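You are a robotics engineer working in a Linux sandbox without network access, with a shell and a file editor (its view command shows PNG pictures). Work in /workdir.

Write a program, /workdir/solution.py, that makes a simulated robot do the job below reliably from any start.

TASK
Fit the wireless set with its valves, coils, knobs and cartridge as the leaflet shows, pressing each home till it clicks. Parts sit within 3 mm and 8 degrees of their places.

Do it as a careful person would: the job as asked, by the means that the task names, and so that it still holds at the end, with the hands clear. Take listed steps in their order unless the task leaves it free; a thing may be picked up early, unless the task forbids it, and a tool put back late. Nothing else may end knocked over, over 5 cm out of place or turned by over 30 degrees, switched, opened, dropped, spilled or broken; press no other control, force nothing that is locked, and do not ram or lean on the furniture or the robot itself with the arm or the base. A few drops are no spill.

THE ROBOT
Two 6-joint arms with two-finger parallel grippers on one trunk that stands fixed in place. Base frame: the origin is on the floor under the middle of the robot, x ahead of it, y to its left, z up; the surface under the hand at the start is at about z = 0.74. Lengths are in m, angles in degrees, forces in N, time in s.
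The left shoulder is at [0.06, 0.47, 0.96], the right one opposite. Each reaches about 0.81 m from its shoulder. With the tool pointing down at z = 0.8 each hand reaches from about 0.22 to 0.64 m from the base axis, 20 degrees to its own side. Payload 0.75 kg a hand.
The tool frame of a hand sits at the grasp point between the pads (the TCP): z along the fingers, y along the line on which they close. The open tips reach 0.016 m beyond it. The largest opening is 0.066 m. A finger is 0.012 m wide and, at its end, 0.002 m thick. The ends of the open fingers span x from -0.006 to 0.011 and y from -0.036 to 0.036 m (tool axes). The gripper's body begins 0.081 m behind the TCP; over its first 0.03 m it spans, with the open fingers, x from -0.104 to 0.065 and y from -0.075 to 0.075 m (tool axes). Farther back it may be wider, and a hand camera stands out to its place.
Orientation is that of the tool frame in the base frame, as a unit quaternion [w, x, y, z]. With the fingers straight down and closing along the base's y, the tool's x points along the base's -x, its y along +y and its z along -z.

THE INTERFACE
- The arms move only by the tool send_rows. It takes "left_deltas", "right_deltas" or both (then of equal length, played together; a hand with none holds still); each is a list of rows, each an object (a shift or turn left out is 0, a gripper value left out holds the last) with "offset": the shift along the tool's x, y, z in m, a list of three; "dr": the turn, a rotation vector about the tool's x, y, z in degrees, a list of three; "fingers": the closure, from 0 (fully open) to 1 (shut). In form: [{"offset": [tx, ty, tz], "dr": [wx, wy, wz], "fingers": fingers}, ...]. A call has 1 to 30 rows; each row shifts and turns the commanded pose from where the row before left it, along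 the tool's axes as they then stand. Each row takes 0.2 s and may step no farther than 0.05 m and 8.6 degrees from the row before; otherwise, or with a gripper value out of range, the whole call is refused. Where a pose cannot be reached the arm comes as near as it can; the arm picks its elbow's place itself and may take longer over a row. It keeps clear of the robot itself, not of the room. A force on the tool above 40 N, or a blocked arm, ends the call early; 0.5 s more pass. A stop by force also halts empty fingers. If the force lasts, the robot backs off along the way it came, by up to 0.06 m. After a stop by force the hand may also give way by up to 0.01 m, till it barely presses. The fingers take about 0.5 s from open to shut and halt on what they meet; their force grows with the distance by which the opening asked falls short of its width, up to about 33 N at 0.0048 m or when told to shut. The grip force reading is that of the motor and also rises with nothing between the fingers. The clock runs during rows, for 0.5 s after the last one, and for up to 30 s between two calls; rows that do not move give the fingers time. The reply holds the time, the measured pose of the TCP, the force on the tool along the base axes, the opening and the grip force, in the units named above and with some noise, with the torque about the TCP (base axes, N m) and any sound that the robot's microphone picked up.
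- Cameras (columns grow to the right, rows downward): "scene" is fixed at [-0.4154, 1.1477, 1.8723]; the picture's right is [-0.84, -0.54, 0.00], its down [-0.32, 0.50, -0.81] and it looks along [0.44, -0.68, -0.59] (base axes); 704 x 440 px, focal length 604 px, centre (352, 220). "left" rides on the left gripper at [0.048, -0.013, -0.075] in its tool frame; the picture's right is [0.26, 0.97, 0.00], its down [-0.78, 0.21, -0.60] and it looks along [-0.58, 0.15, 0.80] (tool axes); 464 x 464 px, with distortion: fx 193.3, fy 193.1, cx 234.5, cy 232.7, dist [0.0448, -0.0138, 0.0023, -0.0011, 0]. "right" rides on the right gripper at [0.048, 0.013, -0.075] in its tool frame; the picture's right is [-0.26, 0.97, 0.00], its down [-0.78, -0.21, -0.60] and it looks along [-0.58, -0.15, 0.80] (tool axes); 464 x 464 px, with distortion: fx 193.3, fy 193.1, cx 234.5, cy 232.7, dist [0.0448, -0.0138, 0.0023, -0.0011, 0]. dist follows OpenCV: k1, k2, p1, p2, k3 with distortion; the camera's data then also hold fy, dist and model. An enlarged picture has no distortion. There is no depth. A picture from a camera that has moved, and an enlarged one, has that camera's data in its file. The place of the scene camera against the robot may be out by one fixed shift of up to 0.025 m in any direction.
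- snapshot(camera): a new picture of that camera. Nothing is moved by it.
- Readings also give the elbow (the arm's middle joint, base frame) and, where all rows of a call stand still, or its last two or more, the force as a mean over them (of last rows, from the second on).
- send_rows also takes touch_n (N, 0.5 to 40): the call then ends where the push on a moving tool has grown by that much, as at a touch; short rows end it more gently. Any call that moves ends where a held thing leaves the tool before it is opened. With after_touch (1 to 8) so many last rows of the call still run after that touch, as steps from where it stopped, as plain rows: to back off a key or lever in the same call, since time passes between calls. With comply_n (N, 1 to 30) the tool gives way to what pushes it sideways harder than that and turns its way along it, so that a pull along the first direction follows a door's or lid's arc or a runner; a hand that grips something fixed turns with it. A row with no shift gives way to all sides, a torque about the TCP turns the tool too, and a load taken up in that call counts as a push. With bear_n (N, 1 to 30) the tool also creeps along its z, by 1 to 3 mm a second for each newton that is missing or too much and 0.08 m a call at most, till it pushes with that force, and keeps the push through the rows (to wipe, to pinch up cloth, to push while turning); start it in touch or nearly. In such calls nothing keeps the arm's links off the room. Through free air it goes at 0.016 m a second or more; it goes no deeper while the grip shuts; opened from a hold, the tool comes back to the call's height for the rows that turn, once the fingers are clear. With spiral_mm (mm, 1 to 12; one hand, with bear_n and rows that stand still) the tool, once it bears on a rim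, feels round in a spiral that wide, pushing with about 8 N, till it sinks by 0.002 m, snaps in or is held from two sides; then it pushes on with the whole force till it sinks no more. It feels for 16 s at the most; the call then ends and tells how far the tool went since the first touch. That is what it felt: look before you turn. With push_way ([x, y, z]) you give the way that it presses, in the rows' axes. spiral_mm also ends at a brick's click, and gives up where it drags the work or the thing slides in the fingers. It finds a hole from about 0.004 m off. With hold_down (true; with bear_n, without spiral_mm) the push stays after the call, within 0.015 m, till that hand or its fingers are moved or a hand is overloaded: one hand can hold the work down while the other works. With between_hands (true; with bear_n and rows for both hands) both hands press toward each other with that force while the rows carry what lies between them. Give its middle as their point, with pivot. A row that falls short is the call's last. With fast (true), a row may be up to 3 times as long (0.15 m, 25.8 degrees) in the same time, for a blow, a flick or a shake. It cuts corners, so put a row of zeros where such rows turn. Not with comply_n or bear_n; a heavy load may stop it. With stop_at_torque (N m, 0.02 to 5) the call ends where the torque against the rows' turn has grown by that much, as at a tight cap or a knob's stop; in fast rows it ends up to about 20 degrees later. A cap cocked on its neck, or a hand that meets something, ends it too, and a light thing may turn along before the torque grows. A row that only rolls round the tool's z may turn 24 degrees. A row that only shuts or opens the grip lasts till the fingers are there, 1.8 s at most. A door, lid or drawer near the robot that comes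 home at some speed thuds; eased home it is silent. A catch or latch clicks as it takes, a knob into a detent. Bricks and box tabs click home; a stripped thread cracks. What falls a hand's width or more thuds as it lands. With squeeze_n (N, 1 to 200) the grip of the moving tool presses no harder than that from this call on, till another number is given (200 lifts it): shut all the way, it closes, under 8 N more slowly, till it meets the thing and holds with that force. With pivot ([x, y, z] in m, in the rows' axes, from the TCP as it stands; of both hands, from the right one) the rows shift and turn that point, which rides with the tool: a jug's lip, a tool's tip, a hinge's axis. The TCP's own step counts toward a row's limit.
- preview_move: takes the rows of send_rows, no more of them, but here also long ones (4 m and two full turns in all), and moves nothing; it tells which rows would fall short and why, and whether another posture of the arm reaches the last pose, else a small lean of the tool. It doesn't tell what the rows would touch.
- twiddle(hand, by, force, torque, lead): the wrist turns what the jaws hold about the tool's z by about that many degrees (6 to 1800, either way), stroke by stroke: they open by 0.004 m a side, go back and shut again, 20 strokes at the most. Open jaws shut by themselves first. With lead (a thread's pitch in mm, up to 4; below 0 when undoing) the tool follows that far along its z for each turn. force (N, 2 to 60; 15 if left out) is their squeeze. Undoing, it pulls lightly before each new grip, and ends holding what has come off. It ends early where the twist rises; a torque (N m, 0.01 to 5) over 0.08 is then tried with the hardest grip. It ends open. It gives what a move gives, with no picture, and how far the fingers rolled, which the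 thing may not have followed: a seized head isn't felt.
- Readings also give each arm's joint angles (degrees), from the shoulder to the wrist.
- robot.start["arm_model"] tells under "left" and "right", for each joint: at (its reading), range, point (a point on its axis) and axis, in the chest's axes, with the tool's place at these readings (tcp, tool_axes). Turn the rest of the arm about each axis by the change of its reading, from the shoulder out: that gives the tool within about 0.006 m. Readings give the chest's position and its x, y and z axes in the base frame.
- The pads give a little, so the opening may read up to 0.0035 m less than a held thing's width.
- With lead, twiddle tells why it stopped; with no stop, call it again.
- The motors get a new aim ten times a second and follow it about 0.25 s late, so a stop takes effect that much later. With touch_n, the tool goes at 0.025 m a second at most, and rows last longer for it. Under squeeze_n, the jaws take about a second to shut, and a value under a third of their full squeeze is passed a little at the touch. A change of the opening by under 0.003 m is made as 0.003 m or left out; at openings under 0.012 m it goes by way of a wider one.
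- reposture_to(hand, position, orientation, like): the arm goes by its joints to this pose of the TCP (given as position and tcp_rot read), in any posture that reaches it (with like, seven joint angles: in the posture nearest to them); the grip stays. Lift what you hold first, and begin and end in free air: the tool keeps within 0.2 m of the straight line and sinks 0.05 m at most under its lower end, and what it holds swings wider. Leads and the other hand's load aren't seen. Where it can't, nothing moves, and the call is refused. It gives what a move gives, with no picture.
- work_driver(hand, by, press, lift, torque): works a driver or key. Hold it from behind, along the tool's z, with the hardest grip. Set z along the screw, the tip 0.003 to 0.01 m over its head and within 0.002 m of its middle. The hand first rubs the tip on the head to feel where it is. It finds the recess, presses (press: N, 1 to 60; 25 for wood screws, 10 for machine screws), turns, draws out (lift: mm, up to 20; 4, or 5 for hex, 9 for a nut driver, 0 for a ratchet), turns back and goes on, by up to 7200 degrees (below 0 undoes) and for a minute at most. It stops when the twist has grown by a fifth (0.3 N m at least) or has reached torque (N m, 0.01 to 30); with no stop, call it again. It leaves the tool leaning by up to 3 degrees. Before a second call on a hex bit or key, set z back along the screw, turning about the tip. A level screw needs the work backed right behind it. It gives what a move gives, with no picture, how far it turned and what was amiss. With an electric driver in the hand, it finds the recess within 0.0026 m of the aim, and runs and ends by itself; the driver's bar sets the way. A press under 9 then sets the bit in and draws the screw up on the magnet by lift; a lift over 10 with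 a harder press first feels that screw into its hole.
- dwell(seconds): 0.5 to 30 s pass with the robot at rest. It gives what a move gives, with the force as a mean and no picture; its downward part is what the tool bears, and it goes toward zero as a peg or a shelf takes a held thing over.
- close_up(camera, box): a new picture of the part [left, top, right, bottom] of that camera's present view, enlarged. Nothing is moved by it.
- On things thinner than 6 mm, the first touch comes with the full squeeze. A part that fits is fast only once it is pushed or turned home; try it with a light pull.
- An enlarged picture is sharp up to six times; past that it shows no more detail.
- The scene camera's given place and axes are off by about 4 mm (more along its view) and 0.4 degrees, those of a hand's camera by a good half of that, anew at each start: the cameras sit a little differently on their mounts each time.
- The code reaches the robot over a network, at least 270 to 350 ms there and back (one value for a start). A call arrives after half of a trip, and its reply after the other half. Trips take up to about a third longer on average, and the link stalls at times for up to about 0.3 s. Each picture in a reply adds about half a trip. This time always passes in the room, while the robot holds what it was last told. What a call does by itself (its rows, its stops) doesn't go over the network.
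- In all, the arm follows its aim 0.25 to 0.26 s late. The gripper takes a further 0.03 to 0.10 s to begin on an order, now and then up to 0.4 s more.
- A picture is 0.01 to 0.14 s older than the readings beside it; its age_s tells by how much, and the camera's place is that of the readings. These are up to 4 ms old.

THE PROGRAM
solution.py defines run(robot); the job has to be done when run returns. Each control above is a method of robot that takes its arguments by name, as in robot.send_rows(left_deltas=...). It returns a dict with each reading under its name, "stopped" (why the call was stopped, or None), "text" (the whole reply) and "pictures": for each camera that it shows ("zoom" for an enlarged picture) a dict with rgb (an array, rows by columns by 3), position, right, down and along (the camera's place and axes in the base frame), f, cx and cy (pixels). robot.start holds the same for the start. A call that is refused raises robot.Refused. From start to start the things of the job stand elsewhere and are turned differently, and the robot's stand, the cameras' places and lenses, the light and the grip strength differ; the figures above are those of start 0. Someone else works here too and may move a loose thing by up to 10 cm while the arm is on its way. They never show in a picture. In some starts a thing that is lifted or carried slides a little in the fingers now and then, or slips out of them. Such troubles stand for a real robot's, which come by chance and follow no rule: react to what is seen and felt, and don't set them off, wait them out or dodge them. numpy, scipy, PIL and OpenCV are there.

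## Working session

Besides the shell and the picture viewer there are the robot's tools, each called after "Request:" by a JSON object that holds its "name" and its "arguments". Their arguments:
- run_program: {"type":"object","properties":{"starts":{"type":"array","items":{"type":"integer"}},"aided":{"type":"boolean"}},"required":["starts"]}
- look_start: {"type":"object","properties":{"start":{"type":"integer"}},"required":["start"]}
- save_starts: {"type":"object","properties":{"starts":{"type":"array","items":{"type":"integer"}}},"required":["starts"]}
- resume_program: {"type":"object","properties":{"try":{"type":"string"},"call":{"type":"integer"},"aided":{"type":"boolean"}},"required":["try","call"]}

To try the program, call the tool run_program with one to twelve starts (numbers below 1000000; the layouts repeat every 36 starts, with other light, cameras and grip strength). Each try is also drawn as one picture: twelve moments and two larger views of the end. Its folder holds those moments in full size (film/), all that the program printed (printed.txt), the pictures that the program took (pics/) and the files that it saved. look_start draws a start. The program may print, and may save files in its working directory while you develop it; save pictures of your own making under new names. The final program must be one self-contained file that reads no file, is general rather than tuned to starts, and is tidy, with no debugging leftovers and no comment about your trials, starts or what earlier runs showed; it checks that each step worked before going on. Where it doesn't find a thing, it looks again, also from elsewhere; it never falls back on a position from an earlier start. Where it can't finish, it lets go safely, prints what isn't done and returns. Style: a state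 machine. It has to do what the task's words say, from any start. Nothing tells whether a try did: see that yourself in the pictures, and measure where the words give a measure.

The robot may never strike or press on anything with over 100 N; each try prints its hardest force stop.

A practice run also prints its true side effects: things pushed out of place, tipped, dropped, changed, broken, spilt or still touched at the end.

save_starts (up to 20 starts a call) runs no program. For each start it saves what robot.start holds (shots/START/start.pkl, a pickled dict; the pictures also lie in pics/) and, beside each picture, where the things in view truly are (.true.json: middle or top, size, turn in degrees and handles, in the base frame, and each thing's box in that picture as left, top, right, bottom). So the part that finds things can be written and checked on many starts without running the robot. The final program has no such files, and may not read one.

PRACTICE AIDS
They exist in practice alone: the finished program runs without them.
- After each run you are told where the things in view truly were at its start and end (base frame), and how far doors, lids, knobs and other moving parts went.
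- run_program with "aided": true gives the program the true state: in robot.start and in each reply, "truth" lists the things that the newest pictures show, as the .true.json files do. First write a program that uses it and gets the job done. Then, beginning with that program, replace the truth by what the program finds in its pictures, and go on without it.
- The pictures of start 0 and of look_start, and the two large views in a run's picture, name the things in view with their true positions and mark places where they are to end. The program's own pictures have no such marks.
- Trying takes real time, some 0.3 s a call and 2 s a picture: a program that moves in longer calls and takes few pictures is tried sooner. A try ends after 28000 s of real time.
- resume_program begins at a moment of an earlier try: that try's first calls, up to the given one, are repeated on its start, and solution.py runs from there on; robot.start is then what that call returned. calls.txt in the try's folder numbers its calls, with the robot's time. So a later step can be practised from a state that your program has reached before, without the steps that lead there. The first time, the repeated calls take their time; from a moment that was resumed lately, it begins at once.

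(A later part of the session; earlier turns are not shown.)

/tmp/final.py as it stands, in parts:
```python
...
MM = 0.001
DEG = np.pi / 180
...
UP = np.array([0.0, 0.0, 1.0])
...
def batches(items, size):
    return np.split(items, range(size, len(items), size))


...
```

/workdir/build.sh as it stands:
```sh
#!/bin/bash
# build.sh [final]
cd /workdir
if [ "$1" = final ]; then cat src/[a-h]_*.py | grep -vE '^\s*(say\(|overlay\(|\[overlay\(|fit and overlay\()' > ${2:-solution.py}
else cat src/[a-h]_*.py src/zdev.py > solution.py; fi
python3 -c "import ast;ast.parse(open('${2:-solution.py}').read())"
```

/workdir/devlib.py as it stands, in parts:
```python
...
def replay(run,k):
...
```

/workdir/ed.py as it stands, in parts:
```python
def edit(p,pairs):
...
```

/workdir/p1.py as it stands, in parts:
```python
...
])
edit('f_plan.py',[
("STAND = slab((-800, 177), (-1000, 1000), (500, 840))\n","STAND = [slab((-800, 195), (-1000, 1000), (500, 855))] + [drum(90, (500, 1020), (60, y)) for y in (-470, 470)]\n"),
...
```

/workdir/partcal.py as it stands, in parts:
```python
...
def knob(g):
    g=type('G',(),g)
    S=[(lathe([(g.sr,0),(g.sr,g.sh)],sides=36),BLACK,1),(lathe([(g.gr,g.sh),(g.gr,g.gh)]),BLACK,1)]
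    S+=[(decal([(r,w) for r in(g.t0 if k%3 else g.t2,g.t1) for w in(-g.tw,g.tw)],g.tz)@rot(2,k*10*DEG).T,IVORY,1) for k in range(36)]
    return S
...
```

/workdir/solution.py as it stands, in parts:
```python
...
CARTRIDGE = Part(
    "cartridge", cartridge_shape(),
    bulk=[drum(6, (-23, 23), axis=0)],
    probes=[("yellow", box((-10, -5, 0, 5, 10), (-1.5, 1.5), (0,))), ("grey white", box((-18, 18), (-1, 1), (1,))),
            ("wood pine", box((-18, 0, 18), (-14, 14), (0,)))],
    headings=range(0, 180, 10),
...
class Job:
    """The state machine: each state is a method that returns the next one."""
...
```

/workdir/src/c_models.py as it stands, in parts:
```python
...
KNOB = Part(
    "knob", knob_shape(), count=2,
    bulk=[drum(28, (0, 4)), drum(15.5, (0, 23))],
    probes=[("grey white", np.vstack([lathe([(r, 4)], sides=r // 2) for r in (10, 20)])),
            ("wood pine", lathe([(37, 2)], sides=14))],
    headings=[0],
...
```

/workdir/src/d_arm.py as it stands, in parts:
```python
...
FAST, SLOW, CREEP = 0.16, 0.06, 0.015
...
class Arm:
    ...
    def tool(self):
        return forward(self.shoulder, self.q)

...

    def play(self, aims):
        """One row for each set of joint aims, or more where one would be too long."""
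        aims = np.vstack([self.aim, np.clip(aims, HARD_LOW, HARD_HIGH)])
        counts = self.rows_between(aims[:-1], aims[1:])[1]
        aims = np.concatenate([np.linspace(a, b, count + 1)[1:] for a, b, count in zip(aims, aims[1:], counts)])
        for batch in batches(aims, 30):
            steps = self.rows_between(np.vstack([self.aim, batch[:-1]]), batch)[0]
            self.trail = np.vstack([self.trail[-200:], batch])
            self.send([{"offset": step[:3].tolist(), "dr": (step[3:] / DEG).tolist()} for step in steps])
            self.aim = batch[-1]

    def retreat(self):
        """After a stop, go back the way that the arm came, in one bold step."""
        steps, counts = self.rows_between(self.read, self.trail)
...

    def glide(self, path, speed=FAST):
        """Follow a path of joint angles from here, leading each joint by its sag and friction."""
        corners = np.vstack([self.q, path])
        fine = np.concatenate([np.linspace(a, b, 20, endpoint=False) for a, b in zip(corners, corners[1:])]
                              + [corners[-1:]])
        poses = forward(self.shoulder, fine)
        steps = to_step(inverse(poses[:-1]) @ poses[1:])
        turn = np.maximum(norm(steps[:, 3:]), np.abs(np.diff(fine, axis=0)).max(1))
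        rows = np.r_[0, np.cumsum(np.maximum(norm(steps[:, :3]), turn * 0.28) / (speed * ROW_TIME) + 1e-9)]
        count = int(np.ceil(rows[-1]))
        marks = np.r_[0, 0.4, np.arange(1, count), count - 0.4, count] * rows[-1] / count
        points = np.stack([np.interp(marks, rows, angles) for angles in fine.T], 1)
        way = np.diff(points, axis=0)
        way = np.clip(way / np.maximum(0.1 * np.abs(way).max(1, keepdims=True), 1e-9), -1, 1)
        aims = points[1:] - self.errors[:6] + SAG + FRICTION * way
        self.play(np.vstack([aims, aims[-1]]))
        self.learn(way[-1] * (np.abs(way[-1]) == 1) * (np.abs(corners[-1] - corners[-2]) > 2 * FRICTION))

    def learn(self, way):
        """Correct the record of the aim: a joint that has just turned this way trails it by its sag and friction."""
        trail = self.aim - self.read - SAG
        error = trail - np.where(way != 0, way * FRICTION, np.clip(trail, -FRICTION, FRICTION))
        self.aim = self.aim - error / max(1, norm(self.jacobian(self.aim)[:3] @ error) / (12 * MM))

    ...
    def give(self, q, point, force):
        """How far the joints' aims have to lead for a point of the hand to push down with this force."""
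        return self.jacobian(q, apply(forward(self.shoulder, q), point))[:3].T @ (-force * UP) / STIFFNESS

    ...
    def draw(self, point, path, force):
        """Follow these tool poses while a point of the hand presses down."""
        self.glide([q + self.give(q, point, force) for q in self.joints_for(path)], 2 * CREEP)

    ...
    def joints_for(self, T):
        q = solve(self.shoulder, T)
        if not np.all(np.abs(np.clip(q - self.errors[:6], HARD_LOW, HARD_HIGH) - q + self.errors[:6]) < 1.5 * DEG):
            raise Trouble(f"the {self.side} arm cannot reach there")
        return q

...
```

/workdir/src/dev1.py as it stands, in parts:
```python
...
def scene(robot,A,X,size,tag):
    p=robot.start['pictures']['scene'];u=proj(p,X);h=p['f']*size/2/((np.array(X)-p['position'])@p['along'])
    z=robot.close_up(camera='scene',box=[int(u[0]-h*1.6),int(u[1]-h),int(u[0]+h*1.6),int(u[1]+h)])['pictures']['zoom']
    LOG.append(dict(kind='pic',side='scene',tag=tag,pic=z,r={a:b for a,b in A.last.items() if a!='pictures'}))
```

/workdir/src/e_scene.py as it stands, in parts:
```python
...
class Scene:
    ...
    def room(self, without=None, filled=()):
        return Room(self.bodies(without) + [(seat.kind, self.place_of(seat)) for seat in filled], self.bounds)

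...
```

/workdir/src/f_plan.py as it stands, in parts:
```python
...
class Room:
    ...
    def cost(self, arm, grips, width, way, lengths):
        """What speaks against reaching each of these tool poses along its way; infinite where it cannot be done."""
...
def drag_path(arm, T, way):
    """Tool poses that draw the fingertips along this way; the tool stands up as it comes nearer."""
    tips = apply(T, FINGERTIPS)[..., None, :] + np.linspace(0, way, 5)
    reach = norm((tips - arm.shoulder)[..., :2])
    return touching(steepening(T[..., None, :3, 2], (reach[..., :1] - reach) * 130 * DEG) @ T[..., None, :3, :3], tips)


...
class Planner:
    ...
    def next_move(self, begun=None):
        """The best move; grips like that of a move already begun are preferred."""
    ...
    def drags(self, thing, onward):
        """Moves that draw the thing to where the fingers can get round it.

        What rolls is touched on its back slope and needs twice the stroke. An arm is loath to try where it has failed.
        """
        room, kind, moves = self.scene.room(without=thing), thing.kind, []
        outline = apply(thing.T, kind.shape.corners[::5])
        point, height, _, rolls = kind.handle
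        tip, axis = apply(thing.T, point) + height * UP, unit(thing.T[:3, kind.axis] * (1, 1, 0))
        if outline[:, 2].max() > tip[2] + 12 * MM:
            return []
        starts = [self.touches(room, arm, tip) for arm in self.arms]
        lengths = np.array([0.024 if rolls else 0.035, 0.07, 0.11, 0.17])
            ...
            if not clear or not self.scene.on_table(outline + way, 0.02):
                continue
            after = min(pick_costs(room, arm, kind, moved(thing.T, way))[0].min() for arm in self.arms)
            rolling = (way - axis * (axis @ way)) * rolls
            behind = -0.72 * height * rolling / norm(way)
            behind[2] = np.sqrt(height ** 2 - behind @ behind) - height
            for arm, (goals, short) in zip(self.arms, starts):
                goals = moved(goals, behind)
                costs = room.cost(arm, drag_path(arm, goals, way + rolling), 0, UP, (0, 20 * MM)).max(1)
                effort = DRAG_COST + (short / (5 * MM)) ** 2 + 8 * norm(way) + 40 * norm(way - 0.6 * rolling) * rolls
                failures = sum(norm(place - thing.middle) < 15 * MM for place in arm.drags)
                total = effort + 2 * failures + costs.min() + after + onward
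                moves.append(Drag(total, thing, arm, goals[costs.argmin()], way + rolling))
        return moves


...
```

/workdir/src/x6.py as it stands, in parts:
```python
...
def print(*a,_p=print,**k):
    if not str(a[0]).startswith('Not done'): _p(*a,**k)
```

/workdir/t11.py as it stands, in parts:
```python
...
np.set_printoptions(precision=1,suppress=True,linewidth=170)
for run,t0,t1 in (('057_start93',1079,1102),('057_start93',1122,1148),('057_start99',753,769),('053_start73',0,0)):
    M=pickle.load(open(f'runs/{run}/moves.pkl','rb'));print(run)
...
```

```bash
cd /workdir; sed -n 150,304p src/c_models.py
```

```text
    def resting(self, R, floor=TABLE_Z):
        """Poses with these turns that touch the floor, with the middle over the origin."""
        lowest = (R[..., 2, :] @ self.shape.corners.T).min(-1)
        return pose(R, np.concatenate([-(R @ self.middle)[..., :2], (floor - lowest)[..., None]], -1))


class Part(Kind):
    """A kind that goes into the set.

    seats: its places (mm), entered straight down over the length travel, with the height tip of the part first.
    catch: how far aside it may land and still go in; mouth: how deep it sinks before the seat resists.
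    axis: the one that has to keep its direction; push_width: the opening for pushing it home from above.
    symmetry: the turns that leave it the same; spins: those that only the solids marks tell apart.
    falls: groups of turns in which it may come to rest after a fall, with their doubt in degrees and in search steps.
    tell: the point that then gives it away, its usual height, and the colour there.
    grips: (turn of the tool, held point, its depth along the fingers, the width there, cost at the seat).
    balls: cover it while it is carried.
    handle: (point, height of the fingertips over it, their push, whether it rolls) for drawing it along the table.
    """

    def __init__(self, *basics, seats, travel, symmetry, falls, tell, grips, balls, handle,
                 spins=np.eye(4)[None], marks=slice(0, 0), tip=0, push_width=0, catch=1.5, mouth=0, axis=2, **options):
        super().__init__(*basics, pitch=4 * MM, **options)
        self.seats, self.travel, self.catch, self.axis = pose(p=np.array(seats) * MM), travel * MM, catch * MM, axis
        self.tip, self.top, self.push_width = tip * MM * UP, self.shape.corners[:, 2].max() * UP, push_width * MM
        self.symmetry, self.spins, self.marks, self.falls = pose(symmetry), spins, marks, falls
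        self.tell, self.tell_height, self.tell_colour = np.array(tell[0]) * MM, tell[1] * MM, tell[2]
        self.balls, self.handle, self.mouth = np.array(balls, float) * MM, handle, mouth * MM
        R, point, depth, width, cost = (np.array(column, float) for column in zip(*grips))
        self.grips = self.symmetry[:, None] @ pose(R, (point - R[..., 2] * depth[:, None]) * MM)
        self.widths, self.costs = width * MM, cost
        slants = np.arccos(R[np.isfinite(cost), axis, 2])
        self.slants = slants.min() - 9 * DEG, slants.max() + 7 * DEG


def leaning(lean, R=np.eye(3)):
    return R @ rot(1, -lean * DEG) @ DOWN


def carrying(R=np.eye(3)):
    """Turns of the tool over a part that lies on its side, with the camera at either end."""
    return [leaning(lean, R) @ rot(2, half_turn) for lean in range(45, 136, 15) for half_turn in (0, np.pi)]


def block_kind(name, length, breadth, height, face, places=(), pins=()):
    """A wooden holder; face is the height of its broad top."""
    x, y = length / 2, breadth / 2
    solids = [(box((-x, x), (-y, y), (0, face)), WOOD, 0), (box((-x, x), (-y, y), (face, face + 0.03)), PINE, 1)]
    holes = [(dot((at + a, b), 2.7, face + 0.03), HOLE, 1) for at in places for a, b in pins]
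    return Kind(name, Shape(solids + holes), [slab((-x, x), (-y, y), (0, height))],
                [("pale", rim(x - 6, y - 6, face)), ("table", rim(x + 10, y + 10, face))], range(0, 180, 6),
                pitch=np.clip(breadth / 9, 4, 8) * MM, least=0.45, enough=np.clip(length, 60, 150))


def coil_kind(name, colour, colour_class):
    ring, flat, held = np.array([0, 0, 41.5]), turns(1, 91), (-2, 0, 41.5)
    seating = [(leaning(lean, turns(0, swing)), held, 10, 52, ((lean - 45) / 30) ** 2 + abs(swing) / 60)
               for lean in (10, 25, 40, 50, 60, 70) for swing in range(-36, 37, 18)]
    across_ring = [(R, held, 10, 52, np.inf) for swing in range(-36, 37, 12) for R in carrying(turns(0, swing))]
    by_wall = [(R, ring + turns(0, swing) @ (-2, 19, 0), 11, 16, np.inf)
               for swing in range(-30, 211, 15) for R in carrying(turns(0, swing))]
    by_plug = [(R, (-1, 0, 8), 10, 32, np.inf) for R in carrying()]
    by_faces = [(R, ring - 17 * R[:, 2], 6, 17, np.inf) for R in carrying(turns(2, 90))]
    return Part(
        name, coil_shape(colour),
        bulk=[drum(26.8, (-9, 9), (0, 41.5), 0), slab((-8, 8), (-16, 16), (-8, 16))],
        probes=[(colour_class, lathe([(20, 0)], (0, 41.5), 12, 0)), ("grey", box((-3,), (-10, 0, 10), (4, 10))),
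                ("wood pine", lathe([(37, 0)], (0, 41.5), 10, 0)[:5])],
        headings=range(0, 360, 12), lying=flat,
        seats=[(*COIL_SOCKETS[name], SOCKET_Z)], travel=11.3, tip=-11.3, symmetry=turns(2, (0, 180)),
        spins=pose(turns(0, range(0, 360, 4)), ring * MM) @ pose(p=-ring * MM), marks=slice(0, 3),
        falls=[(combined(all_round(30), [flat, turns(0, 74.5)]), 3, 5),
               (combined(all_round(18), turns(1, (25, 58)), all_round(6), flat), 12, 5)], tell=(ring, 12, colour_class),
        grips=seating + across_ring + by_wall + by_plug + by_faces, handle=(ring * MM, 3.5 * MM, 2, False),
        balls=[(0, y, z, 12) for y, z in ((-8, 0), (8, 0), (-14, 30), (14, 30), (-14, 52), (14, 52))])


RADIO = Kind(
    "set", set_shape(),
    bulk=[slab((-190, 190), (-105, 105), (0, 8)), slab((-184, 184), (-99, 99), (0, PANEL_Z)),
          slab((-163, -92), (26, 64), (0, SOCKET_Z))]
    + [slab((x - 18, x + 18), (y - 18, y + 18), (0, SOCKET_Z)) for x, y in VALVE_SOCKETS]
    + [drum(3, (0, 84), at) for at in SPINDLES] + [slab(x, (-55, -35), (0, 77)) for x in ((-26, -15), (15, 26))],
    probes=[("red", box((-157, -147), (33, 45, 57), (SOCKET_Z,))),
            ("green", box((-108, -98), (33, 45, 57), (SOCKET_Z,))),
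            ("white", box((-30, -10, 45, 65, 120, 140), (38, 62), (SOCKET_Z,))),
            ("grey", box((-160, -65, 17, 92, 163), (-70, 5, 80), (PANEL_Z,)))],
    headings=range(0, 360, 3), pitch=6 * MM)

LEAFLET = Kind(
    "leaflet", leaflet_shape(),
    bulk=[(pose(rot(1, 28 * DEG), np.array([141, 0, 95]) * MM), np.array([80, 212, 150]) * MM, 0.0)],
    probes=[("grey brown", np.vstack([on_leaflet((35, 63, 93), (-68, -100, -150, -185)),
                                      on_leaflet((55, 66), (-25, 0, 35, 60))])),
            ("white", np.vstack([on_leaflet((15,), range(-190, 200, 40)),
                                 on_leaflet((113,), (-180, -130, -70, -40, 90)),
                                 on_leaflet((150, 228), (120, 150, 185)), on_leaflet((35, 90), (-50, -203))])),
            ("grey brown", np.vstack([on_leaflet((188,), (120, 150, 180)), on_leaflet((160, 205), (20, 55, 85))]))],
    headings=range(-18, 19, 3))

BLOCKS = [block_kind("coil block", 150, 80, 25, 25, (-35, 35), COIL_PINS),
          block_kind("valve block", 210, 70, 25, 25, (-75, 0, 75), VALVE_PINS),
          block_kind("cartridge rest", 50, 30, 12, 7)]

CARTRIDGE = Part(
    "cartridge", cartridge_shape(),
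    bulk=[drum(6, (-23, 23), axis=0)],
    probes=[("yellow", box((-10, -5, 0, 5, 10), (-1.5, 1.5), (0,))), ("grey white", box((-18, 18), (-1, 1), (1,))),
            ("wood pine", box((-18, 0, 18), (-14, 14), (0,)))],
    headings=range(0, 180, 10),
    seats=[(*CLIPS, 76)], travel=6.3, push_width=4, catch=1.1, axis=0,
    symmetry=combined(turns(2, (0, 180)), turns(0, range(0, 360, 15))),
    falls=[(np.vstack([tilted([0], 36), tilted([90], 1)]), 3, 5), (tilted([20, 50], 24), 12, 5)],
    tell=((0, 0, 0), 8, "yellow"),
    grips=[(leaning(lean), (0, 0, 0), 12.5, 11, abs(lean + 15) / 40) for lean in (-25, -15, 0, 15, 25)]
    + [(leaning(lean), (0, 0, 0), 14, 11, np.inf) for lean in (-35, 40)]
    + [(leaning(lean), (0, 0, 0), 10, 11, np.inf) for lean in (-60, 60)],
    balls=[(x, 0, 0, 6) for x in (-18, 0, 18)], handle=(np.zeros(3), 5.5 * MM, 4, True))

KNOB = Part(
    "knob", knob_shape(), count=2,
    bulk=[drum(28, (0, 4)), drum(15.5, (0, 23))],
    probes=[("grey white", np.vstack([lathe([(r, 4)], sides=r // 2) for r in (10, 20)])),
            ("wood pine", lathe([(37, 2)], sides=14))],
    headings=[0],
    seats=[(*at, 69) for at in SPINDLES], travel=14,
    symmetry=all_round(24), spins=pose(turns(2, range(-14, 15, 2))), marks=slice(2, 38),
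    falls=[(turns(2, (0, 5)), 5, 18), (np.vstack([tilted([180], 1), tilted([124], 24)]), 3, 5),
           (tilted([20], 12), 8, 18), (tilted([45, 80, 155], 12), 12, 5)],
    tell=((0, 0, 8), 10, "grey"),
    grips=[(leaning(lean), (0, 0, 14 + min(abs(lean), 20) / 9), 9, 30.5, ((lean - 10) / 35) ** 2)
           for lean in range(-20, 51, 10)]
    + [(leaning(lean), (0, 0, 17), 11, 30.5, np.inf) for lean in range(-45, 56, 10)]
    + [(leaning(side * lean), (0, 0, 2), 9, 56, np.inf) for lean in range(70, 151, 20) for side in (-1, 1)],
    balls=[(*point[:2], 4, 7) for point in lathe([(22, 0)], sides=8)], handle=(11.5 * MM * UP, 11.5 * MM, 5, False))

VALVE = Part(
    "valve", valve_shape(), count=3,
    bulk=[drum(10, (-12, 0)), drum(15, (0, 84)), drum(19, (42, 64))],
    probes=[("brown", box((0,), (-7, 0, 7), (5, 10, 16))), ("grey white", box((0,), (-6, 6), (32, 43, 54, 65, 76))),
            ("wood pine", box((8,), (-31, 31), (5, 30, 55, 80)))],
    headings=range(0, 360, 10), lying=combined(turns(1, 86), turns(2, (0, 30, 60))),
    seats=[(*at, SOCKET_Z) for at in VALVE_SOCKETS], travel=11.3, tip=-11.3, push_width=8, catch=1.8, mouth=2.1,
    symmetry=all_round(4), spins=pose(turns(2, range(-48, 45, 6))), marks=slice(0, 4),
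    falls=[(np.vstack([tilted([0, 180], 1), tilted([86], 36)]), 3, 5), (tilted([35, 62, 110], 24), 12, 5)],
    tell=((0, 0, 11), 17, "brown"),
    grips=[(leaning(lean, turns(2, spin)), (0, 0, 53), 6, 38, ((lean - 50) / 22) ** 2)
           for lean in (40, 50, 60, 70) for spin in range(0, 90, 10)]
    + [(R, (0, 0, z), 8, width, np.inf) for z, width in ((53, 38), (12, 30), (32, 31))
       for spin in range(0, 90, 15) for R in carrying(turns(2, spin))],
    balls=[(0, 0, -3, 11), (0, 0, 12, 16), (0, 0, 50, 19), (0, 0, 73, 15)], handle=(53 * MM * UP, 19 * MM, 3, True))

STEPS = [[CARTRIDGE], [KNOB], [coil_kind("red coil", RED, "red"), coil_kind("green coil", GREEN, "green")], [VALVE]]
PARTS = [kind for step in STEPS for kind in step]
KINDS = [RADIO, LEAFLET] + BLOCKS + PARTS
```

```bash
cd /workdir; cat ed.py
```

```text
def edit(p,pairs):
    p='/workdir/src/'+p;s=open(p).read()
    for a,b in pairs:
        if isinstance(a,tuple):
            i=s.index(a[0]);j=s.index(a[1],i) if a[1] else len(s);s=s[:i]+b+s[j:]
        else:
            assert a in s,a
            s=s.replace(a,b)
    open(p,'w').write(s)
```

```bash
cd /workdir && cp -r src v/src_059 && python3 - <<'E'
from ed import edit
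edit('d_arm.py',[
('''    def play(self, aims):
        """One row for each set of joint aims, or more where one would be too long."""''',
'''    def play(self, aims, floor=0.0):
        """One row for each set of joint aims, or more where one would be too long; it ends early below the floor."""'''),
('for batch in batches(aims, 30):','for batch in batches(aims, 3 if floor else 30):'),
('''            self.aim = batch[-1]
''','''            self.aim = batch[-1]
            if self.tool[2, 3] < floor:
                break
'''),
('def glide(self, path, speed=FAST):','def glide(self, path, speed=FAST, floor=0.0):'),
('''        self.play(np.vstack([aims, aims[-1]]))
        self.learn(way[-1]''','''        self.play(np.vstack([aims, aims[-1]]), floor)
        self.learn(way[-1]'''),
('''        """Follow these tool poses while a point of the hand presses down."""
        self.glide([q + self.give(q, point, force) for q in self.joints_for(path)], 2 * CREEP)''',
'''        """Follow these tool poses while a point of the hand presses down, unless it slips off what is below it."""
        aims = [q + self.give(q, point, force) for q in self.joints_for(path)]
        self.glide(aims, 2 * CREEP, floor=self.tool[2, 3] - 8 * MM)'''),
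])
edit('f_plan.py',[
('''        What rolls is touched on its back slope and needs twice the stroke. An arm is loath to try where it has failed.
''','''        What rolls is touched on its back slope and needs twice the stroke; fingers that lean far slide off a knob.
        An arm is loath to try where it has failed.
'''),
('''                costs = room.cost(arm, drag_path(arm, goals, way + rolling), 0, UP, (0, 20 * MM)).max(1)
''','''                costs = room.cost(arm, drag_path(arm, goals, way + rolling), 0, UP, (0, 20 * MM)).max(1)
                costs += (kind is KNOB) * np.interp(np.arccos(-goals[:, 2, 2].round(9)) / DEG, (43, 47), (0, 5))
'''),
])
E
grep -n "def batches" -A4 src/*.py | head; cat > /tmp/a.py <<'E'
import sys;sys.path.insert(0,'/workdir')
from devlib import *
import devlib,re
devlib.say=lambda *a:None
for run in ['061_start117','056_start81','045_start45','038_start9','039_start21','057_start93','058_start93','058_start104','047_start68','045_start57']:
    L=open(f'/workdir/runs/{run}/trace.txt').read().splitlines()
    ks=[(int(L[i-1].split()[-1]),l) for i,l in enumerate(L) if l.startswith('MOVE knob')]
    print(run,' | '.join(re.sub(' +',' ',l[10:]) for k,l in ks[:5]))
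    arms,sc,P=replay(run,ks[0][0]);m=P.next_move()
    print('   now',m.arm.side,'%.1f'%m.cost,m.thing.middle/MM,('drag',m.way/MM,np.arccos(-m.touch[2,2])/DEG) if isinstance(m,Drag) else 'transfer' if m.spot is not None else 'direct')
E
python3 /tmp/a.py
```

```text
src/a_geom.py:98:def batches(items, size):
src/a_geom.py-99-    return np.split(items, range(size, len(items), size))
src/a_geom.py-100-
src/a_geom.py-101-
src/a_geom.py-102-# ---------------------------------------------------------------- kinematics
061_start117 left 5.7 [606. -1.6 749.9] drag [-12.2 68.9 0. ] | left 7.7 [607.2 -2.6 751.7] drag [-12.2 68.9 0. ] | right 9.0 [606.6 -3.6 750.8] drag [ 12.2 -68.9 0. ] | right 6.4 [611.3 -66.1 748.8]  | right 0.0 [ 250.9 -108.4 750.3] 
   now left 6.1 [605.999  -1.642 749.87 ] ('drag', array([-12.155,  68.937,   0.   ]), np.float64(42.0))
056_start81 left 5.8 [604.7 -1.5 749.1] drag [-12.2 68.9 0. ] | left 7.7 [606.9 -0.9 752.1] drag [-12.2 68.9 0. ] | right 8.5 [605.9 -1.2 751.4] drag [ 12.2 -68.9 0. ] | right 7.9 [609.2 -63.2 750. ] transfer | right 0.0 [ 443.8 -521.6 752.8] 
   now left 6.1 [604.725  -1.494 749.117] ('drag', array([-12.155,  68.937,   0.   ]), np.float64(42.0))
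045_start45 left 5.7 [603.9 -0.5 750.5] drag [-12.2 68.9 0. ] | left 7.6 [604.8 0. 751.2] transfer | right 0.0 [ 250.8 -106.9 749.7] 
   now left 6.0 [603.929  -0.477 750.501] ('drag', array([-12.155,  68.937,   0.   ]), np.float64(42.0))
038_start9 left 2.8 [591.4 12.8 751.3]  | left 5.5 [606.5 3. 750.9] drag [-12.2 68.9 0. ] | left 3.0 [591.2 12.3 751.5]  | left 5.4 [603.6 3.2 751.1] drag [-12.2 68.9 0. ] | left 0.5 [573.5 66.9 750.9] 
   now left 2.8 [591.43   12.767 751.296] direct
039_start21 left 5.6 [647.8 37.1 748. ] drag [-35. 60.6 0. ] | left 8.3 [642.5 37.7 750.3] transfer | left 0.1 [431.3 319.3 752.6]  | right 0.0 [284.8 70.5 753.3] 
   now left 6.1 [647.836  37.116 748.024] ('drag', array([-35.   ,  60.622,   0.   ]), np.float64(42.0))
057_start93 left 5.6 [646.6 36.4 750. ] drag [-35. 60.6 0. ] | left 9.5 [644.9 35.1 749.7] transfer | left 0.1 [429. 318.1 752.2]  | right 0.0 [285. -13.6 751.1] 
   now left 6.1 [646.619  36.414 749.974] ('drag', array([-35.   ,  60.622,   0.   ]), np.float64(42.0))
058_start93 left 5.6 [645.7 33.6 749.6] drag [-35. 60.6 0. ] | left 7.6 [643.6 34.1 748.9] drag [-35. 60.6 0. ] | left 10.6 [639.4 37.5 748.7] transfer | left 0.1 [429.3 317.3 752.2]  | right 0.0 [285.5 63.5 751.1] 
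   now left 10.6 [645.696  33.643 749.56 ] ('drag', array([-35.   ,  60.622,   0.   ]), np.float64(50.2516391513953))
058_start104 left 5.7 [604.5 57.2 751.7] drag [ 19.1 108.3 0. ] | left 0.2 [618. 159.9 749.2]  | right 0.0 [270.5 -24.7 751.5] 
   now left 5.7 [604.479  57.198 751.699] ('drag', array([ 19.101, 108.329,   0.   ]), np.float64(37.42487594433489))
047_start68 left 5.7 [606.6 57.1 750.8] drag [ 19.1 108.3 0. ] | left 0.3 [617.6 159.8 749.6]  | right 0.0 [269.6 -23.8 751.4] 
   now left 5.7 [606.62   57.103 750.763] ('drag', array([ 19.101, 108.329,   0.   ]), np.float64(40.36130030928399))
045_start57 left 15.5 [644.7 33.3 749.2] transfer | left 0.1 [428. 316.2 752.7]  | right 0.0 [283.7 60.6 751.6] 
   now left 15.5 [644.739  33.266 749.183] transfer
```

```bash
cd /workdir && cat > src/x7.py <<'E'

# experiment: only the knob drags
_jinit=Job.__init__
def jinit(self,robot):
    _jinit(self,robot)
    for s in self.scene.seats:
        if s.kind is CARTRIDGE: s.clicked=True
Job.__init__=jinit
def approach(self): return None
Job.approach=approach
E
./build.sh && cat src/x7.py >> solution.py
```

```text
(no output)
```

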